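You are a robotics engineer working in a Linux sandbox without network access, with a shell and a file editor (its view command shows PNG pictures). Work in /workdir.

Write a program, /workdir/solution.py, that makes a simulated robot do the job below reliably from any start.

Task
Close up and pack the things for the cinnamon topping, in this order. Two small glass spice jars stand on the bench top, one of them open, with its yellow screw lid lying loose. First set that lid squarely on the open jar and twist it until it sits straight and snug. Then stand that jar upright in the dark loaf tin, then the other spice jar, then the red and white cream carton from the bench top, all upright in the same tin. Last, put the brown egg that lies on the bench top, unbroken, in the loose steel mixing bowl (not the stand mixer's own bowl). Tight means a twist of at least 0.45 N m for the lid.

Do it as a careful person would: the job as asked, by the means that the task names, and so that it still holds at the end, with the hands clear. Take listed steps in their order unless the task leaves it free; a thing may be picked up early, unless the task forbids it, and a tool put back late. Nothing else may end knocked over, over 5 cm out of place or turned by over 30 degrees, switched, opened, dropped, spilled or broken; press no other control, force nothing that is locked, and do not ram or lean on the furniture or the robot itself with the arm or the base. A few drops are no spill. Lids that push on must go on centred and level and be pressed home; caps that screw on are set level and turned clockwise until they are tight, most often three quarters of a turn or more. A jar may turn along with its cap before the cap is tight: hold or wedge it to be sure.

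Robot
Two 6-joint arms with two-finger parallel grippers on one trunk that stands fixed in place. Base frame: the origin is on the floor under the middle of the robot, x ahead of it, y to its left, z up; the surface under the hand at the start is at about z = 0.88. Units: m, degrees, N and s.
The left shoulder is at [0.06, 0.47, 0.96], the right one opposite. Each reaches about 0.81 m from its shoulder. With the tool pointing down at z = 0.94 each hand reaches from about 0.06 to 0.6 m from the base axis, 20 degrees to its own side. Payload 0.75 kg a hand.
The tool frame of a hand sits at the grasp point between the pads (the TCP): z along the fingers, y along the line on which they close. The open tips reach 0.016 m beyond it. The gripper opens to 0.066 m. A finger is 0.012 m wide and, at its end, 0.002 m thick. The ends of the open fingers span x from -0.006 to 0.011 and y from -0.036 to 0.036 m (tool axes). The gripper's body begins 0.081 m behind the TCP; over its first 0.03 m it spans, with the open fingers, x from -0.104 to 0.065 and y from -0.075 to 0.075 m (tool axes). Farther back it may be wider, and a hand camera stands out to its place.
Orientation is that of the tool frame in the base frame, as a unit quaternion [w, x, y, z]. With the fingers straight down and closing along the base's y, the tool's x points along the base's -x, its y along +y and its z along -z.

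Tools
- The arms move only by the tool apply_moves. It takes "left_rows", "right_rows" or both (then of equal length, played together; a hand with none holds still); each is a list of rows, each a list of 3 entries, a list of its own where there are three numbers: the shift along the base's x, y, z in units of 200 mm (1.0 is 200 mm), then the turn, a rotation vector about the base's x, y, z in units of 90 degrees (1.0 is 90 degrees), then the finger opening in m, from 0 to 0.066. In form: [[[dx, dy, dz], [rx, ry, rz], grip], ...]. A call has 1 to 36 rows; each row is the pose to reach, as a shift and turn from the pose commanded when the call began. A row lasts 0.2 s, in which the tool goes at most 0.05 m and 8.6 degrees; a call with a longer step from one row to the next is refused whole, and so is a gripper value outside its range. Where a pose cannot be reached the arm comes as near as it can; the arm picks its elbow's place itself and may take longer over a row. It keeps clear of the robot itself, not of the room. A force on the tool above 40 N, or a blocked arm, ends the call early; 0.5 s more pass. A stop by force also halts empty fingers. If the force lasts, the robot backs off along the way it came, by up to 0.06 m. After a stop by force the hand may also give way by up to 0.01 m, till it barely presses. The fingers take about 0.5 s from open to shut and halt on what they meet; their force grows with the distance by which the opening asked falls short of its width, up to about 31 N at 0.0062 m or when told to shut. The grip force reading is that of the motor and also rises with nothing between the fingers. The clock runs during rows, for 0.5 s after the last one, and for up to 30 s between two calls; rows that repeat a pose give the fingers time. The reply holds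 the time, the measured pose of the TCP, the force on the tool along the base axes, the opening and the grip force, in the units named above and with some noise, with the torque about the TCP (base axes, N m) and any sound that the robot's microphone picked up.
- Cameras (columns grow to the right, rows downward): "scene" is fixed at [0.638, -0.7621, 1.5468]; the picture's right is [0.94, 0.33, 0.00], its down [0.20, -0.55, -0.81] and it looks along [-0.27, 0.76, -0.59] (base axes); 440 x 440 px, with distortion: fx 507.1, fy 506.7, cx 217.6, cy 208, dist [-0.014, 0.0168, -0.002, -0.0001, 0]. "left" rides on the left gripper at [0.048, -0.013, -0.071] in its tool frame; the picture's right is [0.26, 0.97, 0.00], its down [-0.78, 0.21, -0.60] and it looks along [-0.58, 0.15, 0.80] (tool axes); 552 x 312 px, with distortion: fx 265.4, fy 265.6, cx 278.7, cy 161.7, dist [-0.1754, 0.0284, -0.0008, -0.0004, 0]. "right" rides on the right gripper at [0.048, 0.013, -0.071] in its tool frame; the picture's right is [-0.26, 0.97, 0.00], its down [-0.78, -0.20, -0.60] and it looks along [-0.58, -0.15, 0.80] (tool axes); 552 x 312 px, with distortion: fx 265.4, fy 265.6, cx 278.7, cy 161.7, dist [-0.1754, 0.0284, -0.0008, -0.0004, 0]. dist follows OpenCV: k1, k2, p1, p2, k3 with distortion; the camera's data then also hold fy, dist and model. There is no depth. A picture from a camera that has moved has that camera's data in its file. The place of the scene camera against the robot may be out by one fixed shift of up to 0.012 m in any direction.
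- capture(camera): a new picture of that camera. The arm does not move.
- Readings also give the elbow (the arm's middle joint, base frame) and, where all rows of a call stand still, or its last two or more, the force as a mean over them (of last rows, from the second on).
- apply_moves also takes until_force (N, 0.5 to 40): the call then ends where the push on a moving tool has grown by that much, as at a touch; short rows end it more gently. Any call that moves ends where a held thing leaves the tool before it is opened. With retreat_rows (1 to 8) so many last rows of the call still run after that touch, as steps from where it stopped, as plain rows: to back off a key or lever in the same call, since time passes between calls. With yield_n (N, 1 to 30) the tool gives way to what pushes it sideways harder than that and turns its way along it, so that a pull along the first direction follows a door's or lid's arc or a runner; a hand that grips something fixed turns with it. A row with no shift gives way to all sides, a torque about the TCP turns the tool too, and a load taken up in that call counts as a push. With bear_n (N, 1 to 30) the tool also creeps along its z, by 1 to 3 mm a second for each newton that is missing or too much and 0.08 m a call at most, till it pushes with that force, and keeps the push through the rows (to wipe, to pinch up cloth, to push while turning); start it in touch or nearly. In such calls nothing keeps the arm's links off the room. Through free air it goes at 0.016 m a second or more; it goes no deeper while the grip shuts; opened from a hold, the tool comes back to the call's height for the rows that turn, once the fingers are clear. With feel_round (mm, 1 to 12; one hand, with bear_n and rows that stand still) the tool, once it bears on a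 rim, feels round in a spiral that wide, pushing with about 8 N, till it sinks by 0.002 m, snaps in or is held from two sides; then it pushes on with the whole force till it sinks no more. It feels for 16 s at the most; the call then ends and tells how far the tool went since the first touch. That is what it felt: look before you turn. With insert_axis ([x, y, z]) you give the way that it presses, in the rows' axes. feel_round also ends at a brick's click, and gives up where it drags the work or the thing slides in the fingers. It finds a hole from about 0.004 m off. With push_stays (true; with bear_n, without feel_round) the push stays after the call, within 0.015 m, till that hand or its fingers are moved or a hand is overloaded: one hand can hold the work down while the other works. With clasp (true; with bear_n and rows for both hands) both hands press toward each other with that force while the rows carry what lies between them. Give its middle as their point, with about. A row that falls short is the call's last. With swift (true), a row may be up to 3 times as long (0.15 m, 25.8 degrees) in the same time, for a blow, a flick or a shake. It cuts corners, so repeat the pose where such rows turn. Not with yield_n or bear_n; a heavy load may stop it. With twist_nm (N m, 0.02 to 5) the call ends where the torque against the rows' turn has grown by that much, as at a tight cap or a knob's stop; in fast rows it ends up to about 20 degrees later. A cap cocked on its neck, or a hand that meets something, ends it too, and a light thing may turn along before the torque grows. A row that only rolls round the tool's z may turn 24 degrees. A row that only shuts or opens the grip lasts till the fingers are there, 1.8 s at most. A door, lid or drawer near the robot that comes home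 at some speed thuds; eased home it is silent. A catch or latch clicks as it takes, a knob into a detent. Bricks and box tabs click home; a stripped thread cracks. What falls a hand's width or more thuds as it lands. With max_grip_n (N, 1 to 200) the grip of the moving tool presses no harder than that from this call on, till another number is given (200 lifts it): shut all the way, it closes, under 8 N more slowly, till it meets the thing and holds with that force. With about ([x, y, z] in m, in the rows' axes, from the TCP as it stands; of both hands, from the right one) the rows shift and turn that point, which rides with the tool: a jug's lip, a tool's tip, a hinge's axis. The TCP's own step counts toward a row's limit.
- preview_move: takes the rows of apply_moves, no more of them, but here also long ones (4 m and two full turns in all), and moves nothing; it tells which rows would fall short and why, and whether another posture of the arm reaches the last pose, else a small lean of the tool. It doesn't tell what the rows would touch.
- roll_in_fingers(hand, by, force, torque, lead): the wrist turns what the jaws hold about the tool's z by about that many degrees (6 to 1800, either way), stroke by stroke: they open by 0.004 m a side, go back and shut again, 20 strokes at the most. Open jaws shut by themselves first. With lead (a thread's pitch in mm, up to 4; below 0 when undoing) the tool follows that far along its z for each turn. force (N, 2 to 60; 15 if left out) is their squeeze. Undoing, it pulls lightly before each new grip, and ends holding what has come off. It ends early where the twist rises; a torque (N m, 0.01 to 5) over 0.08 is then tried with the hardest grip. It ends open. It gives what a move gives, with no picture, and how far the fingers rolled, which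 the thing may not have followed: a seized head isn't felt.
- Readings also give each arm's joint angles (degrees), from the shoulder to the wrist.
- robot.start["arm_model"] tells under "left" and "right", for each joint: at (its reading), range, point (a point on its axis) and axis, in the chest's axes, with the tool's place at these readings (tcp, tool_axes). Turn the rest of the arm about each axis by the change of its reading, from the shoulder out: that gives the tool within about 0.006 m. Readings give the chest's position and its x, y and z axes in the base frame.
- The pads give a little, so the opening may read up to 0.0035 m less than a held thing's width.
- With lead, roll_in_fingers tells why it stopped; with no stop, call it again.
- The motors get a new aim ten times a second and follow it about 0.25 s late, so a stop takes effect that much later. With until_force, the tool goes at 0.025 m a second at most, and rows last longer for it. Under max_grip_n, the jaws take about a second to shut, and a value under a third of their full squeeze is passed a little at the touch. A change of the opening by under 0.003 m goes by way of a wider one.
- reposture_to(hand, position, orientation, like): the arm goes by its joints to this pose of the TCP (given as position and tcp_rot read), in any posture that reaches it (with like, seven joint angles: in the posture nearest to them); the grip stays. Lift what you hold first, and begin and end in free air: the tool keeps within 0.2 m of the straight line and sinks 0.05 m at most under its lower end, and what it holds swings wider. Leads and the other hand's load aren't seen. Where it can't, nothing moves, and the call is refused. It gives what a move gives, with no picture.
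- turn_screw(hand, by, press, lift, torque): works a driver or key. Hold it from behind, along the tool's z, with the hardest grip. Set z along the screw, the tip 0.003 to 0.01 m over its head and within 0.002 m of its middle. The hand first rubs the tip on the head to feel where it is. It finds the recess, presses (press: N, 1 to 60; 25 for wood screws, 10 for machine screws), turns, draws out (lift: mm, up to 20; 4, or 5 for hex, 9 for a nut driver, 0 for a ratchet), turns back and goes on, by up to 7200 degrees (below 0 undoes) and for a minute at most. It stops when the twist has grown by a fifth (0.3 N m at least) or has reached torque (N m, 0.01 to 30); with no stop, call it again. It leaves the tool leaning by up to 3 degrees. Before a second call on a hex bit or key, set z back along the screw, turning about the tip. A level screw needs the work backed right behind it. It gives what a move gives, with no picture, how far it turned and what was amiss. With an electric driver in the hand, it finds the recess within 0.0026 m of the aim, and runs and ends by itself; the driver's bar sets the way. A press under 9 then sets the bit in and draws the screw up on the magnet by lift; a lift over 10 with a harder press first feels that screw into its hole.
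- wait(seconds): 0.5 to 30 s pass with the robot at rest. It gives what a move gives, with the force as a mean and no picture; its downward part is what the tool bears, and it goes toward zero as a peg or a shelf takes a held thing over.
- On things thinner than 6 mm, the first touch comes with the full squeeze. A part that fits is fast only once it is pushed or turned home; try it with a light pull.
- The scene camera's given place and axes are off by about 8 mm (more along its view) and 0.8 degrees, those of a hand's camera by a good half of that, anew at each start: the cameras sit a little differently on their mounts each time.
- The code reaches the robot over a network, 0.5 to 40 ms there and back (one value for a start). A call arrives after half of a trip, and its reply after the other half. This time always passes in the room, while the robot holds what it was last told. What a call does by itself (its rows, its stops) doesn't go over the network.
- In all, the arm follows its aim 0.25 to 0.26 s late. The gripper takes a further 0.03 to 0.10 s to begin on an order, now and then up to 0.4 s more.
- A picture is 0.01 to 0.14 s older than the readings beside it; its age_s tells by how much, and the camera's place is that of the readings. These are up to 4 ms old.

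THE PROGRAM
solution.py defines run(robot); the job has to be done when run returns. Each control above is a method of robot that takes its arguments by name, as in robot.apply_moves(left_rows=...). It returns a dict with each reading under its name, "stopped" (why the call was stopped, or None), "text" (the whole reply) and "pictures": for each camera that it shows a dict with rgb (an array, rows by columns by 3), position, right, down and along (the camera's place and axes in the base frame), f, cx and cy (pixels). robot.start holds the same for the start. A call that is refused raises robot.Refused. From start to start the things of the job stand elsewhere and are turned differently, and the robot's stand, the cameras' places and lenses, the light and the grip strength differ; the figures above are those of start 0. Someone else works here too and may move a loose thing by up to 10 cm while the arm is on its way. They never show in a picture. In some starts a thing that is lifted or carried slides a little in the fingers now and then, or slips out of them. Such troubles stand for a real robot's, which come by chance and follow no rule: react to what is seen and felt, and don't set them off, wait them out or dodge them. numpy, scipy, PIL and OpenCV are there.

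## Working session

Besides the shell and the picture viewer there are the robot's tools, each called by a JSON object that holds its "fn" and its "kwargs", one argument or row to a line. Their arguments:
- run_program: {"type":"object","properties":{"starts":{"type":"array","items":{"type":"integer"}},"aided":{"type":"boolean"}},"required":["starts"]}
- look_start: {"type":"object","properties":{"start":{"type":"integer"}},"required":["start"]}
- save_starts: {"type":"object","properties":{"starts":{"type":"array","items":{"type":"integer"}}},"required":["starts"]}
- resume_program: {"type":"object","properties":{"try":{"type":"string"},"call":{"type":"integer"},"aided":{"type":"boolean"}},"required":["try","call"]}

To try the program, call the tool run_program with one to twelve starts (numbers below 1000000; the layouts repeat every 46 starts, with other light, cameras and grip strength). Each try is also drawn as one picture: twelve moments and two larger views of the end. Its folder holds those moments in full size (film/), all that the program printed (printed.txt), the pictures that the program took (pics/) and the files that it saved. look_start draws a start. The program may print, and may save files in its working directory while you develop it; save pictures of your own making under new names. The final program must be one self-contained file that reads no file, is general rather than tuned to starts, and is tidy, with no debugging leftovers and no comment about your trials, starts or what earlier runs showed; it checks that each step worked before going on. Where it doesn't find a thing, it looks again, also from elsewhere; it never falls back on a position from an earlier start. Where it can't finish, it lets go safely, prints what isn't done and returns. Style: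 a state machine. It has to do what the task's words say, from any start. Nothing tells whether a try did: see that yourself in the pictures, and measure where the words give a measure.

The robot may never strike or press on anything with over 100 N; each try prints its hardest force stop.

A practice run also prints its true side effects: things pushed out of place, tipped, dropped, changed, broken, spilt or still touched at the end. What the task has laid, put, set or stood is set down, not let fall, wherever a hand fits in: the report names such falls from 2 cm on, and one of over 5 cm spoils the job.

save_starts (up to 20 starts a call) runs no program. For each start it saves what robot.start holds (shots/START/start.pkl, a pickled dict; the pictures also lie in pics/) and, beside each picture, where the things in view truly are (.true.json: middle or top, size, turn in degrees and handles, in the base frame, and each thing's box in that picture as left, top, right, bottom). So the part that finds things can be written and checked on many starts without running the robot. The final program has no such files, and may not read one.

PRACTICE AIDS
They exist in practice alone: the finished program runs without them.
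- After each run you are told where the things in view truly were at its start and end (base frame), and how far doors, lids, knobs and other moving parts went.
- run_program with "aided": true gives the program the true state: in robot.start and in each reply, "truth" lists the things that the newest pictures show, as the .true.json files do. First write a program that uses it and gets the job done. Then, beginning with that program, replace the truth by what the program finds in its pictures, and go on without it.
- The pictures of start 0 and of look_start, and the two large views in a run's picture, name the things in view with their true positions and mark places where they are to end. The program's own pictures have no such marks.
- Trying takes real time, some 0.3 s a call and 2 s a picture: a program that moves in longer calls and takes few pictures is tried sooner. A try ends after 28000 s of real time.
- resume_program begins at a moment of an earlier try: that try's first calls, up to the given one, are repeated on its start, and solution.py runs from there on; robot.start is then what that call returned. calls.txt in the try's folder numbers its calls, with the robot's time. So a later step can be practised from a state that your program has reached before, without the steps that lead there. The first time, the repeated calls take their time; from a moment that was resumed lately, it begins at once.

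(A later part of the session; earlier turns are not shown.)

```bash
cd /workdir; cat src/p6_plan.py
```

```text
# ---------------------------------------------------------------------------------------------
# Room for the hand
# ---------------------------------------------------------------------------------------------

def finger_spheres(opening):
    """The fingers as rows of (x, y, z, radius) in the tool frame."""
    spheres = []
    for z in (0.013, 0.004, -0.006, -0.018, -0.032, -0.048, -0.068):
        radius, low, high = (np.interp(-z, [-0.016, 0.045, 0.085], values) for values in
                             ([0.002, 0.010, 0.016], [-0.006, -0.019, -0.030], [0.008, 0.026, 0.026]))
        spheres += [(x, side * (opening / 2 + radius), z, radius)
                    for x in (low + radius, high - radius) for side in (-1, 1)]
    return np.array(spheres)


BODY_SPHERES = np.array([(x, y, -0.095, 0.015) for x in (-0.011, 0.011) for y in np.linspace(-0.061, 0.061, 6)]
                        + [(x, y, -0.104, 0.015) for x in (-0.04, -0.066, -0.092) for y in (-0.012, 0.012)]
                        + [(0.052, y, -0.075, 0.016) for y in (-0.012, 0.012)]
                        + [(0.04, 0.0, -0.105, 0.026), (-0.09, 0.0, -0.135, 0.032)]
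                        + [(0.0, 0.0, z, 0.042) for z in (-0.135, -0.175, -0.215)])


def gripper_spheres(opening):
    return np.concatenate([finger_spheres(opening), BODY_SPHERES])


def carried(poses, spheres):
    """The centres of the spheres at each of the poses."""
    return spheres[:, :3] @ np.swapaxes(poses[..., :3, :3], -1, -2) + poses[..., None, :3, 3]


def arm_body(arm, angles):
    """The spheres of the open hand and of the forearm, in the base frame."""
    tool, _, points = arm.chain(angles)
    spheres = gripper_spheres(OPEN)
    return np.r_[np.c_[carried(tool, spheres), spheres[:, 3]], np.c_[np.linspace(points[2], points[4], 7), [0.04] * 7]]


def penalty(gap, wanted):
    return np.where(gap < 0.002, np.inf, 10 * ramp(gap, wanted, 0.0) ** 3)


def strain(arm, tools):
    """The cost of holding the tool at each of the poses, and the joint angles there. Near full stretch the
    joints' friction alone reads as a force that stops the arm."""
    angles, spare = arm.postures(tools)
    leeway, bend = np.degrees(arm.leeway(angles)), np.degrees(angles[..., 4])
    cost = (3 * ramp(spare, 0.11, 0.005) ** 2 + 24 * ramp(spare, 0.028, 0.008) ** 2
            + 2 * ramp(leeway, 15, 0) ** 2 + 2 * ramp(bend, 28, 10) ** 2
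            + 0.2 * (angles[..., 3] / 1.6) ** 2 + 0.2 * (angles[..., 5] / 1.6) ** 2)
    return np.where((spare > 0.008) & (leeway > 2) & (bend > 10), cost, np.inf), angles


class Room:
    """What is known of the bench and of the things on it."""

    LEDGE = 0.045

    def __init__(self):
        self.things, self.bench, self.edge = {}, BENCH, 0.25

    def others(self, *names):
        return [thing for name, thing in self.things.items() if name not in names]

    def supposing(self, name, pose):
        """The room as it would be with a thing at another pose."""
        room = copy.copy(self)
        room.things = {**self.things, name: Thing(self.things[name].shape, pose)}
        return room

    def within(self, name):
        """The names of a thing and of what is in it."""
        vessel = self.things[name]
        return [name] + [other for other, thing in self.things.items() if other != name and vessel.holds(thing)]

    def shift(self, name, shift):
        """Move a thing along the bench, with what is in it."""
        for moved in self.within(name):
            self.things[moved] = Thing(self.things[moved].shape, shifted(self.things[moved].pose, shift * [1, 1, 0]))

    def seat(self):
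        """The pose of a lid that sits loose on the open jar."""
        return self.things["open jar"].pose @ make_pose(SEAT * UP)

    def lid_on_jar(self):
        return norm(difference(self.seat(), self.things["lid"].pose)[0]) < 0.02

    def resting(self, name):
        """A thing at the height at which it rests on the bench, in a vessel or on the jar."""
        thing = self.things[name]
        level = FLOOR * any(other.holds(thing) for other in self.others(name))
        if name == "lid" and self.lid_on_jar():
            level = SEAT
        return Thing(thing.shape, shifted(thing.pose, (self.bench + level - thing.foot()) * UP), thing.score)

    def above_bench(self, points):
        """How far points are from the bench, and from the robot's ledge that lies before and below it."""
        height = points[..., 2] - self.bench
        beside = np.hypot(np.maximum(self.edge - points[..., 0], 0.0), np.maximum(height, 0.0))
        return np.minimum(np.where(beside > 0, beside, height), height + self.LEDGE)

    def gaps(self, poses, spheres, skip=(), bench=True):
        """For each obstacle, how near the spheres come to it at each of the poses."""
        centres = carried(poses, spheres)
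        distances = [thing.distance(centres) for thing in self.others(*skip)]
        distances.append(self.above_bench(centres) if bench else np.ones(centres.shape[:-1]))
        return np.array([(distance - spheres[:, 3]).min(-1) for distance in distances])

    def crowding(self, pose_sets, spheres, skip=(), bench=True, wanted=0.02):
        """The cost of nearness to obstacles, for each series of poses that runs through the sets."""
        return penalty(np.min([self.gaps(poses, spheres, skip, bench) for poses in pose_sets], 0), wanted).sum(0)

    def exposure(self, tools):
        """The cost of taking the hand's body low over the bench, or far back, where other gear stands."""
        centres = carried(tools, BODY_SPHERES)
        low = (centres[..., 2] - BODY_SPHERES[:, 3]).min(-1) - self.bench
        back = (centres[..., 0] + BODY_SPHERES[:, 3]).max(-1) - np.maximum(self.edge + 0.26, tools[..., 0, 3] + 0.04)
        return 2 * ramp(low, 0.05, 0.02) + 3 * ramp(back, 0.0, 0.08)


# ---------------------------------------------------------------------------------------------
# Planning grasps and ways
# ---------------------------------------------------------------------------------------------

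class Grip:
    """The ways to hold a thing, each a tool pose in its frame with a cost, and the fingers' settings."""

    def __init__(self, options, width, widths, force=200.0, stand_off=0.075):
        self.poses, self.costs = (np.array(column) for column in zip(*options))
        self.width, self.widths, self.force, self.stand_off = width, widths, force, stand_off
        self.before, self.after = min(width + 0.022, OPEN), min(width + 0.014, OPEN)

    def fits(self, width):
        return self.widths[0] <= width <= self.widths[1]


def side_grasps(heights, headings, leans):
    return [(make_pose(height * UP, tool_axes(heading, lean, roll)), 25 * (height - heights[0]) + (lean / 50) ** 2)
            for height in heights for heading in headings for lean in leans for roll in (0, 180)
            if lean or not roll]


def lying_jar_grasps():
    """From above, also off the jar's middle, so that a finger rolls it away from what it lies against."""
    return [(make_pose([-0.003, side, height], tool_axes(0, lean, roll)), 4 + 80 * abs(height - 0.05) + 400 * abs(side))
            for height in (0.025, 0.04, 0.055, 0.07, 0.09) for side in (-0.015, -0.008, 0.0, 0.008, 0.015)
            for lean in (75, 90, 105) for roll in (0, 180)]


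def lid_grasps():
    return [(backed(make_pose(0.013 * UP, tool_axes(heading, lean)), 0.009), 0.8 * lean)
            for heading in AROUND for lean in (0, 20, 35)]


def egg_grasps():
    return [(make_pose([-0.003, 0.0, 0.0255 - 0.00005 * lean], tool_axes(side + skew, lean, roll)),
             (skew / 22) ** 2 + (lean / 25) ** 2)
            for side in (0, 180) for skew in range(-60, 61, 10) for lean in (0, 12, 24, 36, 48) for roll in (0, 180)]


def rim_grasps():
    return [(make_pose(0.089 * toward(place) + 0.088 * UP,
                       tool_axes(place + 180, slope, roll) @ turn([0.0, np.radians(lean), 0.0])),
             ((slope - 14) / 10) ** 2 + (lean / 35) ** 2)
            for place in AROUND for slope in (14, 20, 26) for roll in (-90, 90) for lean in range(-45, 46, 15)]


AROUND, LEANS = range(0, 360, 15), range(0, 91, 15)
FLOOR, SEAT = 0.004, 0.089
HOLD_HEIGHT, HOLD_BACK, LID_HOLD = 0.042, 0.06, 0.017
TIN_SLOTS = {"open jar": -0.072, "other jar": -0.006, "carton": 0.066}
JAR_GRIP = Grip(side_grasps((0.055, 0.068), AROUND, LEANS[:5]) + lying_jar_grasps(), 0.041, (0.026, 0.046))
GRIPS = {OPEN_JAR: JAR_GRIP, LIDDED_JAR: JAR_GRIP, JAR: JAR_GRIP,
         LID: Grip(lid_grasps(), 0.0375, (0.03, 0.042), stand_off=0.06),
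         CARTON: Grip(side_grasps((0.078, 0.092, 0.105), range(0, 360, 90), LEANS), 0.054, (0.046, 0.062),
                      stand_off=0.1),
         EGG: Grip(egg_grasps(), 0.043, (0.032, 0.058), force=10.0, stand_off=0.07),
         BOWL: Grip(rim_grasps(), 0.008, (0.0, 0.02), force=12.0, stand_off=0.05)}


class Transfer:
    """A hand, its grasp in the thing's frame, the pose that the thing is to get, and the tool's way there."""

    def __init__(self, cost, hand, grasp, goal=None, way=None):
        self.cost, self.hand, self.grasp, self.goal, self.way = cost, hand, grasp, goal, way


def at_level(pose, level):
    return shifted(pose, (level - pose[2, 3]) * UP)


def pick_costs(room, hand, name):
    """The cost of each way for the hand to pick the thing."""
    thing = room.things[name]
    grip = GRIPS[thing.shape]
    tools = thing.pose @ grip.poses
    costs = grip.costs + strain(hand.arm, tools)[0] + 0.3 * strain(hand.arm, backed(tools, grip.stand_off))[0]
    costs[tools[:, 2, 2] > -0.45] = np.inf
    near = np.isfinite(costs)
    way_in = [backed(tools[near], share * grip.stand_off) for share in (0.0, 0.3, 0.6, 1.0)]
    own_gap = (thing.distance(carried(way_in[0], BODY_SPHERES)) - BODY_SPHERES[:, 3]).min(-1)
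    costs[near] += (room.crowding(way_in, gripper_spheres(grip.before), [name]) + penalty(own_gap, 0.02)
                    + room.exposure(way_in[0]))
    return costs


def place_costs(room, hand, name, tools):
    """The cost of letting go at each of the poses, many of which may be alike, and the joint angles there.
    The room has the thing at one of its goals."""
    _, first, inverse = np.unique(np.round(tools, 4).reshape(len(tools), 16) + 0.0, True, True, axis=0)
    tools = tools[first]
    costs, angles = strain(hand.arm, tools)
    costs += 0.5 * strain(hand.arm, shifted(tools, (0.086 if name in room.within("tin") else 0.02) * UP))[0]
    near = np.isfinite(costs)
    way_out = [shifted(tools[near], rise * UP) for rise in (0.0, 0.025)]
    spheres = gripper_spheres(GRIPS[room.things[name].shape].after)
    skip = [name, "open jar"] if name == "lid" and room.lid_on_jar() else [name]
    costs[near] += room.crowding(way_out, spheres, skip) + room.exposure(way_out[0])
    return costs[inverse.ravel()], angles[inverse.ravel()]


def loaded_spheres(shape, grasp):
    """The gripper and the thing that it holds."""
    load = np.c_[apply(np.linalg.inv(grasp), shape.skin[:, :3]), shape.skin[:, 3]]
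    return np.concatenate([gripper_spheres(GRIPS[shape].width), load])


def carrying_way(room, hand, name, grasp, start, end, angles):
    """The lowest way, straight or round a corner, from over the start to over the end; None if there is none."""
    shape = room.things[name].shape
    spheres = loaded_spheres(shape, grasp)
    middle = make_pose(end[:3, 3], turn(difference(end, start)[1] / 2) @ start[:3, :3])
    corners = [[], [shifted(middle, [start[0, 3] - end[0, 3], 0, 0])], [shifted(middle, [0, start[1, 3] - end[1, 3], 0])]]
    for rise in (0.0,) if shape.hollow else (0.016, 0.034, 0.06, 0.086, 0.1, 0.12, 0.155, 0.19):
        level = max(start[2, 3], end[2, 3] + rise, start[2, 3] + rise - (room.things[name].foot() - room.bench))
        for corner in corners:
            way = [at_level(pose, level) for pose in (start, *corner, end)]
            across = np.array([pose for leg in zip(way, way[1:]) for pose in between(*leg, 0.015, 8.0)])
            if room.gaps(across, spheres, room.within(name), not shape.hollow).min() > 0.011:
                return way if hand.joint_path([*way, end], start=angles) is not None else None
    return None


def plan_transfer(room, hands, name, goals, goal_costs, grasp=None):
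    """The cheapest way to get the thing to one of the goals, by any grasp or by the one it is held in."""
    thing, afterward, plans = room.things[name], room.supposing(name, goals[0]), []
    for hand in hands:
        grasps = GRIPS[thing.shape].poses if grasp is None else grasp[None]
        picks = pick_costs(room, hand, name) if grasp is None else np.zeros(1)
        used, aimed = np.nonzero(np.isfinite(picks[:, None] + goal_costs))
        if not len(used):
            continue
        starts, ends = thing.pose @ grasps[used], goals[aimed] @ grasps[used]
        before, (places, after) = hand.arm.postures(starts)[0], place_costs(afterward, hand, name, ends)
        costs = (picks[used] + goal_costs[aimed] + places + 0.4 * (after - before)[:, 5] ** 2
                 + 8 * norm(ends[:, :3, 3] - starts[:, :3, 3]))
        tries = collections.Counter()
        for k in np.argsort(costs)[:np.isfinite(costs).sum()][:2000]:
            place = tuple(goals[aimed[k], :3, 3])
            if tries[place] < 8:
                way = carrying_way(room, hand, name, grasps[used[k]], starts[k], ends[k], before[k])
                tries[place] += 8 if way else 1
                if way:
                    stretch = ramp(hand.arm.postures(way[0])[1], 0.02, Arm.SLACK)
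                    cost = costs[k] + 40 * (way[-1][2, 3] - ends[k, 2, 3]) + 5 * stretch
                    plans.append(Transfer(cost, hand, grasps[used[k]], goals[aimed[k]], way))
    return min(plans, key=lambda plan: plan.cost, default=None)


def standing_goals(room, name, places, costs, yaw=0.0, count=4, skip=()):
    """Upright poses of the thing, turned in every way, at the cheapest of the places where it has room."""
    skin = room.things[name].shape.skin
    goals = make_pose(np.asarray(places)[:, None], np.array([yawed(yaw + step) for step in AROUND]))
    costs = np.asarray(costs)[:, None] + room.crowding([goals], skin[skin[:, 2] > 0.012], [name, *skip], False)
    best = np.argsort(costs.min(1))[:count]
    return goals[best].reshape(-1, 4, 4), costs[best].ravel()


def tin_goals(room, name):
    """Places in the tin. They are filled from the end that lies to the right and far from the robot."""
    tin = room.things["tin"].pose
    along = tin[:3, 0] * np.sign(tin[:3, 0] @ [-0.5, 1.0, 0.0])
    steps = np.arange(-0.078, 0.079, 0.006)
    costs = np.minimum(np.abs(steps - TIN_SLOTS[name]), 0.04) * 150
    return standing_goals(room, name, tin[:3, 3] + steps[:, None] * along + FLOOR * UP, costs, bearing(along))


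def hold_options(room, holder, places):
    """For each place of the open jar, the cheapest level grasp from off the bench's edge, and its cost."""
    axes = np.array([tool_axes(heading, 90) for heading in range(-50, -9, 5)])
    tools = make_pose(places[:, None] + HOLD_HEIGHT * UP, axes)
    way_in = [backed(tools, distance) for distance in (0.0, 0.03, HOLD_BACK)]
    costs = (strain(holder.arm, tools.reshape(-1, 4, 4))[0].reshape(len(places), -1)
             + room.crowding(way_in, gripper_spheres(OPEN), ["open jar", "lid"]))
    return tools[np.arange(len(places)), costs.argmin(1)], costs.min(1)


def capping_costs(room, holder, turner, places):
    """How well the jar can be held and its lid be turned at each of the places."""
    spare = turner.arm.postures(make_pose(places + 0.125 * UP, tool_axes(0, 0)))[1]
    return (hold_options(room, holder, places)[1] + np.where(spare > 0.01, 8 * ramp(spare, 0.1, 0.01) ** 2, np.inf)
            + 6 * ramp(places[:, 0] - room.edge, 0.04, 0.02))


def capping_goals(room, holder, turner):
    places = np.array([[room.edge + depth, y, room.bench] for depth in (0.036, 0.044) for y in np.arange(-0.3, 0.05, 0.015)])
    costs = capping_costs(room, holder, turner, places)
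    if "lid" in room.things:
        costs += 6 * ramp(norm(places - room.things["lid"].pose[:3, 3]), 0.11, 0.05) ** 2
    return standing_goals(room, "open jar", places, costs, count=6)


def bench_goals(room, hands, name, near):
    """Free places on the front of the bench, near a point; all of them once the thing is in the hand. What
    cannot be stood there is laid down with its top toward a shoulder, since it can then be set upright."""
    thing = room.things[name]
    places = np.array([[room.edge + depth, y, room.bench]
                       for depth in (0.05, 0.08, 0.11) for y in np.arange(-0.39, 0.4, 0.03)])
    away, held = 10 * norm((places - near)[:, :2]), name in [hand.load for hand in hands]
    goals, costs = standing_goals(room, name, places, away, count=len(places) if held else 6)
    for hand, rest in itertools.product(hands, [] if thing.upright() else thing.shape.rests()[1:]):
        ways = [hand.arm.shoulder - place for place in places]
        lying = np.array([make_pose(place, yawed(bearing(way))) @ rest for place, way in zip(places, ways)])
        extra = (25 + away + 50 * np.maximum(norm(ways) - 0.4, 0.0)
                 + room.crowding([lying], thing.shape.skin, [name], False, 0.06) + 10 * (places[:, 0] < room.edge + 0.06))
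        best = np.argsort(extra)[:4]
        goals, costs = np.r_[goals, lying[best]], np.r_[costs, extra[best]]
    return goals, costs


def bowl_goals(room, places, costs):
    """The bowl slid to those of the places where it has room."""
    bowl = room.things["bowl"]
    goals = make_pose(places, bowl.pose[:3, :3])
    return goals, costs + room.crowding([goals], bowl.shape.skin, room.within("bowl"), False)


def bowl_near_goals(room, hand):
    """Places for the bowl where the hand reaches its bottom, and beside which it can still pick the egg."""
    place = room.things["bowl"].pose[:3, 3]
    places = np.array([place + step * toward(bearing(hand.arm.shoulder - place) + side)
                       for step in np.arange(0.015, 0.18, 0.015) for side in (-40, -20, 0, 20, 40)])
    too_far = np.maximum(norm((places - hand.arm.shoulder)[:, :2]) - 0.625, 0.0)
    goals, costs = bowl_goals(room, places, 400 * too_far + 40 * norm(places - place))
    best = np.argsort(costs)[:20]
    return goals[best], costs[best] + [pick_costs(room.supposing("bowl", goal), hand, "egg").min() for goal in goals[best]]


def plan_egg_release(room, hand, egg_in_tool, bowl):
    """The cheapest tool pose at which the egg is at the bottom of the bowl, or nearly: (pose, drop, cost)."""
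    heading = bearing(bowl.pose[:3, 3] - hand.arm.shoulder)
    axes = np.array([tool_axes(heading + side, lean, roll) for side in (-15, 0, 15) for lean in range(0, 49, 3)
                     for roll in (-165, -150, -20, 0, 20, 150, 165)])
    spots = np.array([(nearer, drop) for nearer in (0.0, 0.008, 0.016) for drop in (0.0, 0.005, 0.01, 0.015, 0.03)])
    middles = bowl.pose[:3, 3] - spots[:, :1] * toward(heading) + (FLOOR + 0.0215 + spots[:, 1:]) * UP
    tools = make_pose(middles[:, None] - axes @ egg_in_tool, axes).reshape(-1, 4, 4)
    drops = np.repeat(spots[:, 1], len(axes))
    costs, angles = strain(hand.arm, tools)
    costs += 400 * drops + 0.15 * np.abs(angles[:, 5] - hand.angles()[5])
    near, spheres = np.isfinite(costs), gripper_spheres(GRIPS[EGG].after)
    costs[near] += penalty((bowl.distance(carried(tools[near], spheres)) - spheres[:, 3]).min(-1), 0.012)
    best = costs.argmin()
    return tools[best], drops[best], costs[best]


def viewpoints(room, hand, target):
    """Up to three poses, from different sides, at which the hand's camera has a target in plain view."""
    poses, heading = [], bearing(target - hand.arm.shoulder)
    for side in (-45, 0, 45):
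        tools = np.array([make_pose(at_level(make_pose(target), room.bench + 0.33)[:3, 3]
                                    - 0.3 * np.tan(np.radians(lean + 21)) * toward(heading + side),
                                    tool_axes(heading + side, lean)) @ make_pose(-hand.arm.mount[:3, 3])
                          for lean in (-10, 0, 10, 20, 30)])
        costs = strain(hand.arm, tools)[0] + np.arange(5) * 0.5 + np.where(tools[:, 0, 3] < 0.17, np.inf, 0.0)
        if np.isfinite(costs.min()):
            poses.append(tools[costs.argmin()])
    return poses


def lookout(hand, target):
    """A pose, out of the way on the hand's own side, at which its camera faces a target."""
    side = np.sign(hand.arm.shoulder[1])
    place = np.array([0.27, side * 0.38, 1.17])
    heading = bearing(target - [0.12, side * 0.42, 0.0])
    lean = np.degrees(np.arctan2((target - place) @ toward(heading) + 0.07, place[2] + 0.05 - target[2])) - 21
    return make_pose(place, tool_axes(heading, np.clip(lean, 0.0, 45.0)))


def plan_swing(room, hand, goal, spheres, other_hand, skip=()):
    """A path of joint angles to a pose: the arm rises from its shoulder, swings across and sinks again."""
    def lifted(angles, height):
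        while angles[1] > hand.arm.limits[1, 0] + 0.05:
            if (carried(hand.arm.forward(angles), spheres)[:, 2] - spheres[:, 3]).min() > room.bench + height:
                break
            angles = angles + 0.02 * RISE
        return angles

    def leg(one, other):
        return np.linspace(one, other, int(np.abs((other - one) * [2, 2, 2, 1, 1, 1]).max() / 0.12) + 2)

    start, (end, spare) = hand.angles(), hand.arm.postures(goal)
    if spare < Arm.SLACK or hand.arm.leeway(end) < 0:
        return None
    other_body = arm_body(other_hand.arm, other_hand.angles())
    for height in (0.15, 0.2, 0.25):
        across = leg(lifted(start, height), lifted(end, height))
        path = np.concatenate([leg(start, across[0]), across[1:], leg(across[-1], end)[1:]])
        gaps = room.gaps(np.array([hand.arm.forward(angles) for angles in across]), spheres, skip)
        bodies = np.array([arm_body(hand.arm, angles) for angles in path])
        apart = (norm(bodies[:, :, None, :3] - other_body[:, :3]) - bodies[:, :, 3:] - other_body[:, 3]).min((1, 2))
        if gaps.min() > 0.02 and gaps[-1].min() > 0.07 and apart.min() > min(0.02, apart[0] - 0.002):
            return path
    return None
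```

```bash
cd /workdir; cat dev/spy.py dev/rec.py dev/notes.py dev/t46.py dev/t48.py dev/resume.py dev/inj2.py dev/ed.py; ls runs | tail -20; df -h /workdir | tail -1
```

```text
# ======== development spy (not part of the final program) ========
import time as _time
_NAMES={id(v):k for k,v in list(globals().items()) if isinstance(v,Shape)}
def _snap(job): return {n:(_NAMES[id(t.shape)],t.pose.copy(),float(t.score)) for n,t in job.things.items()}
def _fmt(t): return f"{t.pose[:3,3].round(4)} tilt{np.degrees(np.arccos(np.clip(t.pose[2,2],-1,1))):.0f} s{t.score:.2f}"
_last=[None]; _fit=fit
def fit(*a,**k):
    _last[0]=_fit(*a,**k); return _last[0]
_look=Hand.look
def _lk(self):
    v=_look(self); v.call=len(REC.calls); _truth(); return v
Hand.look=_lk
_TR={}
def _truth():
    for t in REC.truth or []:
        if 'centre' not in t or t['name'] not in ('lid','spice jar','single cream carton','egg','loaf tin','steel mixing bowl'): continue
        c=np.array(t['centre']+[t.get('tilt',0)/1000]); L=_TR.setdefault(t['name']+str(t['size'][0]),[])
        if not L or min(norm(c-o) for o in L)>.0025:
            if len(REC.calls)>50: log('      truth',t['name'],t['centre'],t.get('yaw'),t.get('tilt'))
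            L.append(c)
def _wrap(cls,n,after=None,before=None):
    f=getattr(cls,n)
    def g(self,*a,**k):
        b=before(self,*a,**k) if before else None
        r=f(self,*a,**k)
        if after: after(self,r,b,*a,**k)
        return r
    g.__name__=n; setattr(cls,n,g)
def _note(job,kind,name,views,thing):
    REC.notes.append(dict(kind=kind,name=name,call=len(REC.calls),views=[v.call for v in views],shape=_NAMES[id(thing.shape)],pose=thing.pose.copy(),score=float(thing.score),things=_snap(job),bench=job.room.bench,edge=job.room.edge,errors={h.name:h.arm.errors for h in job.hands}))
def _state(n):
    def b(self):
        log('==',n,self.errand.name if self.errand else '',f'real {_time.time()-_T0:.0f}s')
        if n=='pick':
            t=self.transfer; a=self.things[self.errand.name].pose@t.grasp
            log('   plan',t.hand.name,f'cost {t.cost:.1f} lean {np.degrees(np.arccos(np.clip(-a[2,2],-1,1))):.0f} h {t.grasp[2,3]:.3f} q',np.degrees(t.hand.arm.postures(a)[0]).round(0),'goal',None if t.goal is None else t.goal[:3,3])
        if n=='choose': REC.saves[len(REC.calls)]=_save(self)
        if n=='choose' and 'survey' not in _TR:
            _TR['survey']=[]; log('   bench',self.room.bench,'edge',self.room.edge)
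    _wrap(Job,n,before=b)
_T0=_time.time()
for _n in [n for n,f in vars(Job).items() if n in 'survey seek review choose pick carry set_down slide carry_egg hold_jar tighten release_jar recover give_up find_neck'.split()+globals().get('_MORE',[])]: _state(_n)
def _sight(self,r,b,name,views,*a,**k):
    s=_TR['sight'][0]; log('   sight',name,[v.call for v in views][-6:],'d',((s.pose-b)[:3,3]*1000).round(1),_fmt(s),'' if r else 'NOT SEEN'); _note(self,'sight',name,views,s)
_wrap(Scout,'sight',_sight,lambda self,name,*a,**k:self.things[name].pose.copy())
def _find(self,r,b,name,views,*a,**k):
    log('   find',name,len(views),_fmt(self.things[name]) if r else 'NOT FOUND')
    if r: _note(self,'find',name,views,self.things[name])
_wrap(Scout,'find',_find)
def _refit(self,r,b,name,views,shift=0.012):
    if shift==0.007: _TR['stay']=[r]
    if shift==0.012: _TR['stay']=[]; _TR['sight']=[r]
    if shift==0.03 and _TR['stay']:
        s=_TR['stay'][0]; _note(self,'track',name,views,s)
        if name==self.errand.name or name==self.errand.destination or s.score<.45 or r.score>s.score+.08: log('   track',name,[v.call for v in views],'d',((s.pose-self.things[name].pose)[:3,3]*1000).round(0),f'{s.score:.2f} wide',((r.pose-self.things[name].pose)[:3,3]*1000).round(0),f'{r.score:.2f}')
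_wrap(Scout,'refit',_refit)
_wrap(Scout,'search',before=lambda self,name,*a:log('   SEARCH',name,*a))
_wrap(Scout,'stays',lambda self,r,b,name,views,**k:(not r or k) and log('   stays',name,r,[v.call for v in views],f"{_TR['stay'][0].score:.2f}" if _TR.get('stay') else '','mark',round(float(self.marked(name,views)),2)))
def _load(self,r,b,hand,views):
    d=np.linalg.inv(hand.grasp); o=np.linalg.inv(b); t=self.things[hand.load]
    log('   load',hand.load,[v.call for v in views],'w',hand.width(),'slid(tool)',((apply(d,t.shape.middle)-apply(o,t.shape.middle))*1000).round(1),np.degrees(difference(d,o)[1]).round(1),_fmt(t),'KEPT' if hand.grasp is b else ''); _note(self,'load',hand.load,views,t)
_wrap(Scout,'track_load',_load,lambda self,hand,views:hand.grasp)
def _run_(self,r,b,path,**k):
    d=difference(self.pose(),self.arm.forward(path[-1])); rd=self.readings; n=self.name
    if len(REC.calls)>50: log('     ',n[0],self.pose()[:3,3].round(4),'err',(d[0]*1000).round(1),f'{np.degrees(norm(d[1])):.1f}','F',np.array(rd[n+'_wrist_force']).round(0),'w',self.width(),'' if k.get('free',True) else 'press',r or '')
_wrap(Hand,'follow',_run_)
_wrap(Hand,'set_grip',lambda self,r,b,o,**k:log('      grip',self.name[0],o,'w',self.width(),self.readings[self.name+'_grasp_force'],self.pose()[:3,3].round(4),r or ''))
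_wrap(Job,'spin',lambda self,r,b,*a,**k:log('      spin',a,'q5',np.degrees(self.turner.read_angles()[5]).round(1),self.turner.pose()[:3,3].round(4),'Tz',self.torque(),self.readings['left_wrist_torque'][2],'w',self.turner.width(),(r or '')[:40]))
_print=print
def print(*a): log('!!',*a); _print(*a)

def _save(job):
    simple={k:v for k,v in vars(job).items() if isinstance(v,(bool,int,float,type(None),np.ndarray,collections.Counter,set)) and k!='hand'}
    return _pickle.dumps(dict(simple=simple,things=_snap(job),room={k:v for k,v in vars(job.room).items() if k!='things'},readings={k:v for k,v in job.readings.items() if k.startswith(('left','right'))},
        hands=[dict(aim=h.aim,grip=h.grip,load=h.load,grasp=h.grasp) for h in job.hands],arms=[dict(vars(h.arm)) for h in job.hands]))
_RESUME=None
_init=Job.__init__
def _init2(self,robot):
    if _RESUME:
        import base64,zlib
        S,start=_pickle.loads(zlib.decompress(base64.b64decode(_RESUME))); S=_pickle.loads(S); robot.start=start; robot.calls+=[('skip',{},{},[])]*_CALL
    _init(self,robot)
    if _RESUME:
        vars(self).update(S['simple']); vars(self.room).update(S['room']); self.readings.update(S['readings'])
        self.things.update({k:Thing(globals()[s],p,sc) for k,(s,p,sc) in S['things'].items()})
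        for h,a,b in zip(self.hands,S['hands'],S['arms']): vars(h).update(a); vars(h.arm).update(b)
        self.survey=self.choose
Job.__init__=_init2
def _tight(self,r,b): log('   turned',self.turned,'tight',self.tight)
_wrap(Job,'tighten',_tight)


# ======== development recorder (not part of the final program) ========
import pickle as _pickle, builtins as _b, traceback as _tb, sys as _sys
class _Rec:
    def __init__(s,robot):
        s._r=robot; s.start=robot.start; s.Refused=robot.Refused; s.calls=[]; s.truth=robot.start.get('truth'); s.t=0; s.notes=[]; s.saves={}
    def __getattr__(s,n):
        f=getattr(s._r,n)
        def g(**kw):
            r=f(**kw); s.truth=r.get('truth',s.truth); s.t=r.get('time',s.t)
            fr=_sys._getframe(1); st=[]
            while fr and len(st)<7: st.append(fr.f_code.co_name); fr=fr.f_back
            c=dict(r); c['pictures']={k:{**p,'rgb':cv2.imencode('.png',np.asarray(p['rgb']))[1]} for k,p in r.get('pictures',{}).items()}
            s.calls.append((n,kw,c,st)); return r
        return g
_run=run; _F=None; REC=None
def log(*a):
    _b.print(f'[{len(REC.calls)} {REC.t:.0f}s]',*a,file=_F,flush=True)
def run(robot):
    global _F,REC
    np.set_printoptions(precision=4,suppress=True,linewidth=200)
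    REC=_Rec(robot); _F=open('out.txt','w')
    try: _run(REC)
    except Exception:
        log(_tb.format_exc()); raise
    finally:
        _F.close(); _pickle.dump(dict(start=dict(REC.start),calls=REC.calls,notes=REC.notes,saves=REC.saves),open('log.pkl','wb'))
"""notes.py RUN [filter ...]: crops of the fits in a run. filter: name or call or lo-hi or 'low'"""
from lib import *
import _all
def open_run(run):
    run=glob.glob(f'/workdir/runs/{run}*')[0].split('/')[-1] if not os.path.exists(f'/workdir/runs/{run}') else run
    D,arms,V=load(run,calib=False)
    if D['notes']:
        for h,e in D['notes'][-1]['errors'].items(): arms[h].errors=e
        for v in V: v.update(); v.fingers=v.finger_mask(4)
    return D,arms,{v.call:v for v in V}
def things_of(n): return {k:Thing(getattr(_all,s),p.copy(),sc) for k,(s,p,sc) in n['things'].items()}
if __name__=='__main__':
    D,arms,V=open_run(sys.argv[1]); ims=[]; fl=sys.argv[2:]
    names=[f for f in fl if not f[0].isdigit() and f!='low']; rng=[tuple(map(int,(f+'-'+f).split('-')[:2])) for f in fl if f[0].isdigit()]
    for n in D['notes']:
        if names and n['name'].replace(' ','') not in names: continue
        if rng and not any(lo<=n['call']<=hi for lo,hi in rng): continue
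        if 'low' in fl and n['score']>.45: continue
        T=things_of(n); th=Thing(getattr(_all,n['shape']),n['pose']); oth=[t for k,t in T.items() if k!=n['name']]
        vs=sorted([V[c] for c in n['views'] if V[c].may_show(th)],key=lambda v:norm(v.position-th.middle()))[:3]
        for v in vs: ims.append(label(crop(v,th,oth,230,1.5),f"{n['call']}/{v.call}{v.arm.name[0]} {n['kind'][0]} {n['name']} {n['score']:.2f}"))
    print(len(ims)); cv2.imwrite('/workdir/m1.png',mont(ims[:35],7))
class Lazy(dict):
    def __init__(s,run):
        run=run if os.path.exists(f'/workdir/runs/{run}') else glob.glob(f'/workdir/runs/{run}*')[0].split('/')[-1]
        s.D=D=pickle.load(open(f'/workdir/runs/{run}/log.pkl','rb')); s.arms={h:Arm(h,D['start']) for h in HANDS}; rd=dict(D['start']); s.R=[]
        for n,kw,r,st in D['calls']:
            if n!='capture' and 'time' in r: rd={**rd,**r}
            s.R.append(rd)
        for h,e in D['notes'][-1]['errors'].items(): s.arms[h].errors=e
    def __missing__(s,c):
        n,kw,r,st=s.D['calls'][c-1]; h=kw['camera']; p=dict(r['pictures'][h]); p['rgb']=cv2.imdecode(p['rgb'],1); rd=s.R[c-1]
        v=View(p,s.arms[h],np.radians(rd[h+'_joint angles'])[Arm.JOINTS],rd[h+'_width']); v.call=c; v.truth=r.get('truth')
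        o='left' if h=='right' else 'right'; tool=s.arms[o].correction(np.radians(rd[o+'_joint angles'])[Arm.JOINTS])@read_tool(rd,o)
        v.other_hand=[carried(tool,sp) for sp in (finger_spheres(rd[o+'_width']),BODY_SPHERES)]
        if len(s)>40: s.clear()
        s[c]=v; return v
"""in-hand checks: wide fit, and likeness of two pictures of the held thing"""
from notes import *
import _all
def likeness(a,b,mask):
    def detail(v):
        c=v.channels/(cv2.GaussianBlur(v.channels[...,0],(0,0),8)+25)[...,None]
        return (cv2.GaussianBlur(c,(0,0),3)-cv2.GaussianBlur(c,(0,0),8))[mask].ravel()
    x,y=detail(a),detail(b); return x@y/(norm(x)*norm(y)+1e-9)
out=[]
for d in sorted(glob.glob('/workdir/runs/02[1-7]_start*')):
    run=d.split('/')[-1]
    if not os.path.exists(d+'/log.pkl'): continue
    V=Lazy(run); D=V.D; prev=None
    for n in D['notes']:
        if n['kind']=='sight': prev=None
        if n['kind']!='load': continue
        v=V[n['views'][0]]; th=Thing(getattr(_all,n['shape']),n['pose'])
        if prev and prev[0]['name']==n['name']:
            p,pv,pt=prev; P=apply(pt.pose,pt.shape.points); P=P[(P-pv.position)@pv.pose[:3,2]>.01]
            mask=pv.outline(P)&~pv.fingers
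            out.append((run,n['call'],n['name'],likeness(pv,v,mask),n['score'],mask.sum()))
        prev=(n,v,th)
    pickle.dump(out,open('like.pkl','wb'))
for name in ('open jar','other jar','carton','lid','egg'):
    L=[o for o in out if o[2]==name]; print(name,len(L),np.percentile([o[3] for o in L],[0,5,20,50]).round(2),[(o[0],o[1],round(float(o[3]),2)) for o in sorted(L,key=lambda o:o[3])[:5]])
from notes import *
V=Lazy('027_start25'); D=V.D
n=[n for n in D['notes'] if n['call']<=496][-1]; T=things_of(n)
vs=[V[c] for c in range(451,497) if D['calls'][c-1][0]=='capture']; oth=[t for k,t in T.items() if k!='carton']
rest=CARTON.rests()[1]
true=Thing(CARTON,make_pose([.507,.396,.88],yawed(89))@rest)
r=fit(true,vs,bench_moves(.01,10,.005),oth); print('fit at true',r.score,r.middle())
plan=Plan(vs,n['bench'])
print([apply(g[0],CARTON.mark[1]*UP) for g in plan.guesses(CARTON,rest,8)], apply(r.pose,.12*UP))
r2=plan.find(CARTON,oth,rest,.005); print(r2.middle(),r2.score)
ims=[crop(v,r,oth,260,1.6) for v in sorted([v for v in vs if v.may_show(r)],key=lambda v:norm(v.position-r.middle()))[:8]]
cv2.imwrite('/workdir/m1.png',mont(ims,4))
"""resume.py RUN [CALL]: builds solution.py so that it goes on from that choose state"""
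import sys,glob,pickle,base64,zlib,os
d=glob.glob(f'/workdir/runs/{sys.argv[1]}*')[0]; D=pickle.load(open(d+'/log.pkl','rb'))
if len(sys.argv)<3: print(d,sorted(D['saves'])); sys.exit()
k=int(sys.argv[2]); start={a:b for a,b in D['start'].items() if a!='truth'}
start['pictures']={h:{a:b for a,b in p.items() if a!='rgb'} for h,p in start['pictures'].items()}
open('/workdir/dev/_res.py','w').write(f"_CALL={k}\n_RESUME={base64.b64encode(zlib.compress(pickle.dumps((D['saves'][k],start))))!r}\n")
os.system(f"/workdir/dev/b.sh 'dev/_res.py {' '.join(sys.argv[3:])}'"); print(os.path.basename(d),k)

# dev: false beliefs, as if someone had moved things
_DONE=set(); _RNG=[None]
def _displace(job,name,lo=.05,hi=.1):
    if _RNG[0] is None: _RNG[0]=np.random.default_rng(int(abs(job.things['egg'].pose[1,3])*1e5))
    rng=_RNG[0]; room=job.room; th=job.things[name]; names=room.within(name)
    for _ in range(200):
        d=rng.uniform(lo,hi)*toward(rng.uniform(0,360)); p=shifted(th.pose,d)
        pts=apply(p,th.shape.points)
        if pts[:,0].min()>room.edge+.005 and p[0,3]<max(th.pose[0,3]+.02,room.edge+.22) and room.gaps(p,th.shape.skin,names+[h.load for h in job.hands],False).min()>.015: break
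    else: return log('   INJECT none',name)
    for n in names: job.things[n].pose=shifted(job.things[n].pose,d)
    log('   INJECT',names,d.round(3))
def _inj_begin(self,errand):
    if errand.name not in _DONE and errand.name!='bowl': _DONE.add(errand.name); _displace(self,errand.name)
_wrap(Job,'begin',before=_inj_begin)
def _inj_carry(self):
    d=self.errand.destination; key=(d,'to')
    if d and key not in _DONE and (d!='tin' or self.errand.name==['open jar','other jar','carton'][int(abs(self.things['egg'].pose[0,3])*1e4)%3]): _DONE.add(key); _displace(self,d)
_wrap(Job,'carry',before=_inj_carry); _wrap(Job,'carry_egg',before=_inj_carry)
def _bias(self):
    if self.errand.destination=='open jar' and 'bias' not in _DONE:
        _DONE.add('bias'); d=.002*toward(_RNG[0].uniform(0,360)); self.transfer.goal=shifted(self.transfer.goal,d); log('   INJECT bias',d)
_wrap(Job,'set_down',before=_bias)
def sub(p,*pairs):
    p='/workdir/'+p; s=open(p).read()
    for a,b in zip(pairs[::2],pairs[1::2]):
        assert s.count(a)==1,(p,a,s.count(a)); s=s.replace(a,b)
    open(p,'w').write(s)
def cut(p,a,b,new):
    """replace from the start of a up to the start of b"""
    p='/workdir/'+p; s=open(p).read(); assert s.count(a)==1,(a,s.count(a)); i=s.index(a); j=s.index(b,i+1) if b else len(s)
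    open(p,'w').write(s[:i]+new+s[j:])
023_start21
023_start8
024_start18
024_start22
024_start23
024_start24
024_start25
024_start26
025_start22
025_start24
025_start25
025_start26
025_start27
025_start28
026_start29
026_start30
026_start31
027_start25
027_start26
027_start27
/dev/vda        252G  5.5G   76G   7% /
```

```bash
cd /workdir; cat dev/ctx.sh; cat dev/t45.py dev/t47.py; grep -n "pick carton" runs/027_start25/out.txt; bash dev/ctx.sh 027_start25 "== pick carton" 2 70 2 | cut -c1-220
```

```text
#!/bin/bash
# ctx.sh RUN PATTERN BEFORE AFTER [nth]: compact log lines round the nth match
f=$(ls -d /workdir/runs/$1* | head -1)/out.txt; n=$(grep -n "$2" $f | sed -n "${5:-1}p" | cut -d: -f1)
sed -n "$((n>$3?n-$3:1)),$((n+$4))p" $f | sed -E 's/^\[([0-9]+) [0-9]+s\] +/\1 /; s/ real [0-9]+s//; s/  +/ /g; s/\[ /[/g; s/ \]/]/g; s/\. / /g; s/\.\]/]/g; s/ \(the readings.*//; s/; the commanded.*//' | cut -c1-150
"""all slips: truth of the held thing in the tool frame, at each look"""
from notes import *
import _all
TN={'open jar':'spice jar','other jar':'spice jar','carton':'single cream carton','lid':'lid','egg':'egg'}
for d in sorted(glob.glob('/workdir/runs/0[12]*_start*')):
    run=d.split('/')[-1]
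    try: D=pickle.load(open(d+'/log.pkl','rb')); N=D['notes']
    except Exception as e: continue
    rd=dict(D['start']); ref=None; R=[]
    for n,kw,r,st in D['calls']:
        if n!='capture' and 'time' in r: rd={**rd,**r}
        R.append(rd)
        if r.get('stopped') and 'left the tool' in r['stopped']: print(run,len(R),'LEFT',st[:6])
    last=None; count=0
    for i,n in enumerate(N):
        if 'kind' not in n: continue
        if n['kind']=='sight': last=n; ref=None
        if n['kind']!='load' or last is None: continue
        c=n['views'][0]; h=D['calls'][c-1][1]['camera']; tr=[t for t in D['calls'][c-1][2].get('truth') or [] if t['name']==TN[n['name']] and 'centre' in t]
        if not tr: continue
        tool=read_tool(R[c-1],h); t=min(tr,key=lambda t:norm(np.array(t['centre'])-tool[:3,3]))
        if ref is None:
            g=max(k for k in range(c) if 'close_on' in D['calls'][k][3] and 'set_grip' in D['calls'][k][3]); tool0=read_tool(R[g],h)
            t0=[x for k in range(g-12,g+1) for x in D['calls'][k][2].get('truth') or [] if x['name']==TN[n['name']] and 'centre' in x and norm(np.array(x['centre'])-tool0[:3,3])<.07]
            if not t0: continue
            t0=min(t0[::-1],key=lambda x:norm(np.array(x['centre'])-tool0[:3,3])//.03); ref=apply(np.linalg.inv(tool0),t0['centre']); prev=ref; k=0
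        k+=1; now=apply(np.linalg.inv(tool),t['centre'])
        if norm(now-prev)>.007: print(run,c,n['name'],'look',k,'slid',((now-prev)*1000).round(0),'tilt',t.get('tilt'),'w',R[c-1][h+'_width'],'lift',round(tool[2,3]-tool0[2,3],3),'believed off',((apply(n['pose'],getattr(_all,n['shape']).middle)-t['centre'])*1000).round(0))
        prev=now
from notes import *
import _all
ims=[]
for a in sys.argv[1:]:
    run,c=a.split(':'); V=Lazy(run); N=[n for n in V.D['notes'] if n['kind']=='load' and n['call']<=int(c)]
    for n in N[-2:]:
        v=V[n['views'][0]]; t=Thing(getattr(_all,n['shape']),n['pose']); im=(255*(bgr(v)/255)**.7).astype(np.uint8)
        for part,P,p,nn in contour(v,t,v.fingers): draw(im,v,P)
        ims.append(label(cv2.resize(im,None,fx=.75,fy=.75),f"{run} {n['call']} {n['score']:.2f}"))
cv2.imwrite('/workdir/m1.png',mont(ims,4))
378:[363 687s] == pick carton real 1367s
413:[409 784s] == pick carton real 1542s
409 find carton 16 [0.3534 0.4389 0.8819] tilt0 s0.74
409 == choose carton
409 == pick carton
409 plan left cost 7.9 lean 30 h 0.078 q [-3 -25 139 20 40 -40] goal [0.4887 0.1681 0.8865]
410 r [0.2697 -0.381 1.1699] err [-0.3 -1 -0.1] 0.5 F [8 -1 10] w 0.0513 
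411 l [0.3072 0.4597 1.0467] err [-0.6 0.5 0.3] 0.2 F [-2 -1 7] w 0.066 
412 sight carton [412] d [-1.8 0.3 0.9] [0.3516 0.4392 0.8828] tilt0 s0.61 
413 l [0.3458 0.4404 0.9706] err [-0.2 -1.2 -0.6] 0.2 F [-0 2 8] w 0.066 
414 l [0.3513 0.439 0.9605] err [-0.3 -0.2 -0.3] 0.2 F [0 3 6] w 0.066 
415 grip l 0.0 w 0.0554 33.0 [0.3513 0.4389 0.9604] 
416 l [0.3539 0.4412 1.0478] err [0.5 2.3 -2.7] 0.8 F [3 -2 -12] w 0.0544 
416 == carry carton
417 truth single cream carton [0.355, 0.439, 0.979] 67.0 2
417 truth lid [0.356, 0.441, 1.044] 67.0 2
417 load carton [417] w 0.0544 slid(tool) [0 0 0] [0 0 0] [0.3534 0.4412 0.9702] tilt0 s0.61 KEPT
419 l [0.491 0.1702 1.0467] err [2.3 2.1 -1.2] 0.2 F [-20 12 -9] w 0.0544 
420 truth single cream carton [0.495, 0.21, 0.999] -1.0 50
420 truth lid [0.494, 0.161, 1.04] -1.0 50
420 load carton [420] w 0.0544 slid(tool) [0 0 0] [0 0 0] [0.4912 0.1701 0.969] tilt0 s0.61 KEPT
421 stays tin False [420, 421] 0.53 mark 0.0
421 SEARCH tin
422 r [0.3239 -0.139 1.1734] err [0.3 1.5 -0.7] 0.4 F [-9 -12 -11] w 0.0513 
424 r [0.2704 -0.3807 1.1703] err [0.3 -0.7 0.3] 0.6 F [10 2 8] w 0.0513 
425 find tin 2 [0.4944 0.1014 0.8818] tilt0 s0.65
425 == set_down carton
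426 l [0.4939 0.1671 1.0468] err [-0.3 -0.3 0.1] 0.3 F [-20 11 -8] w 0.0544 
427 l [0.4929 0.1642 1.0002] err [-1.4 -3.2 6.7] 0.9 F [5 -1 8] w 0.0534 
428 l [0.4932 0.1624 0.9853] err [-1.1 -5 3.8] 0.6 F [3 -4 10] w 0.053 
429 l [0.4926 0.1636 0.9814] err [-1.7 -3.8 -0.1] 0.5 F [17 -13 10] w 0.053 
430 l [0.493 0.1678 0.9817] err [-1.2 0.3 0.2] 0.4 F [-17 1 -1] w 0.053 
431 l [0.4962 0.1675 0.9812] err [2 0.1 20.7] 1.8 F [5 -5 31] w 0.053 press 
433 grip l 0.066 w 0.066 0.1 [0.4986 0.1739 0.981] 
434 l [0.5015 0.1807 1.0478] err [2.9 6.8 -8.3] 1.1 F [-18 7 -8] w 0.066 
434 == review carton
435 truth single cream carton [0.508, 0.394, 0.908] -1.0 91
435 truth lid [0.509, 0.458, 0.907] -1.0 91
436 l [0.2708 0.3823 1.1729] err [0.8 2.3 2.9] 0.4 F [7 -1 9] w 0.066 
438 sight carton [435, 437] d [-2.8 -13 2.4] [0.4915 0.1544 0.8882] tilt0 s0.29 NOT SEEN
438 stays carton False [435, 437] 0.19 mark 0.01
438 SEARCH carton
439 l [0.4733 0.3581 1.1602] err [0.3 -0.4 -1.2] 0.4 F [-18 2 -14] w 0.066 
441 l [0.4026 0.2476 1.1515] err [0.5 0.5 1.2] 0.2 F [15 -9 12] w 0.066 
443 l [0.302 0.1448 1.16] err [-1.1 -1.4 -1.4] 0.4 F [-3 9 -7] w 0.066 
445 l [0.2706 0.3806 1.1705] err [0.6 0.6 0.5] 0.2 F [6 -4 10] w 0.066 
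447 r [0.3396 -0.0814 1.175] err [-0.2 1.1 1] 0.3 F [-10 -14 -10] w 0.0513 
449 r [0.2689 -0.3798 1.1689] err [-1.2 0.2 -1.1] 0.1 F [10 1 9] w 0.0513 
450 stays carton False [440, 442, 444, 446, 448] 0.27 mark 0.0
450 find carton 6 NOT FOUND
450 == choose carton
450 == seek carton
451 l [0.1999 0.5094 1.1825] err [-0.1 -0.5 2.5] 0.4 F [6 -0 0] w 0.066 
453 l [0.2606 0.3706 1.168] err [0.7 0.6 -2] 0.9 F [-4 6 -6] w 0.066 
455 l [0.2696 0.2889 1.1589] err [-0.4 -1.1 -1.1] 0.4 F [-8 7 -9] w 0.066 
457 l [0.2105 0.3018 1.1407] err [0.5 1.8 0.7] 0.5 F [2 -7 10] w 0.066 
459 l [0.3408 0.3101 1.2902] err [0.8 0.1 0.1] 0.4 F [-9 -1 -16] w 0.066 
461 l [0.4483 0.1401 1.2103] err [-1.7 0.1 0.3] 0.2 F [-13 11 -10] w 0.066 
463 l [0.2699 0.181 1.1996] err [-0.2 0.9 -0.4] 0.3 F [7 -10 11] w 0.066 
465 l [0.1999 0.0696 1.2379] err [-0.1 -0.5 -2.1] 0.4 F [-1 12 -11] w 0.066 
467 l [0.209 0.069 1.1723] err [-1 -1 2.3] 0.5 F [-4 15 -13] w 0.066 
469 l [0.1811 0.0189 1.1004] err [1.1 -1.2 0.5] 0.2 F [0 11 -5] w 0.066 
471 l [0.2419 0.0805 1.1793] err [1.9 0.4 -0.7] 0.1 F [-6 20 -17] w 0.066 
473 l [0.2688 0.3809 1.1697] err [-1.2 0.9 -0.3] 0.4 F [8 -1 9] w 0.066 
474 r [0.1791 -0.2418 1.2497] err [-0.9 -1.8 -0.3] 0.3 F [2 -8 -15] w 0.0513 
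476 r [0.502 -0.2368 1.1618] err [2 3.2 1.8] 0.4 F [-20 -13 -16] w 0.0513 
478 r [0.4694 -0.2512 1.1688] err [-0.6 -1.3 -1.2] 0.4 F [20 9 14] w 0.0513 
480 r [0.4693 -0.2001 1.2499] err [-0.7 -0.1 -0] 0.8 F [-17 -16 -22] w 0.0513 
482 r [0.4301 -0.1198 1.1919] err [0.1 0.2 2] 0.6 F [2 2 9] w 0.0513 
484 r [0.421 -0.14 1.1092] err [1 -0 -0.8] 0.2 F [-23 -20 -16] w 0.0513 
486 r [0.219 -0.0502 1.1574] err [-0.9 -0.2 -2.5] 0.3 F [6 24 15] w 0.0513 
488 r [0.3008 -0.1812 1.1424] err [0.9 -1.2 2.3] 0.4 F [13 12 8] w 0.0513 
490 r [0.2897 -0.1885 1.1292] err [-0.4 1.5 -0.8] 0.7 F [8 14 9] w 0.0513 
492 r [0.42 -0.1913 1.1801] err [-0 -1.3 0.1] 0.5 F [-21 -14 -21] w 0.0513 
494 r [0.3018 -0.189 1.2397] err [1.8 1 -0.3] 0.2 F [13 13 17] w 0.0513 
```

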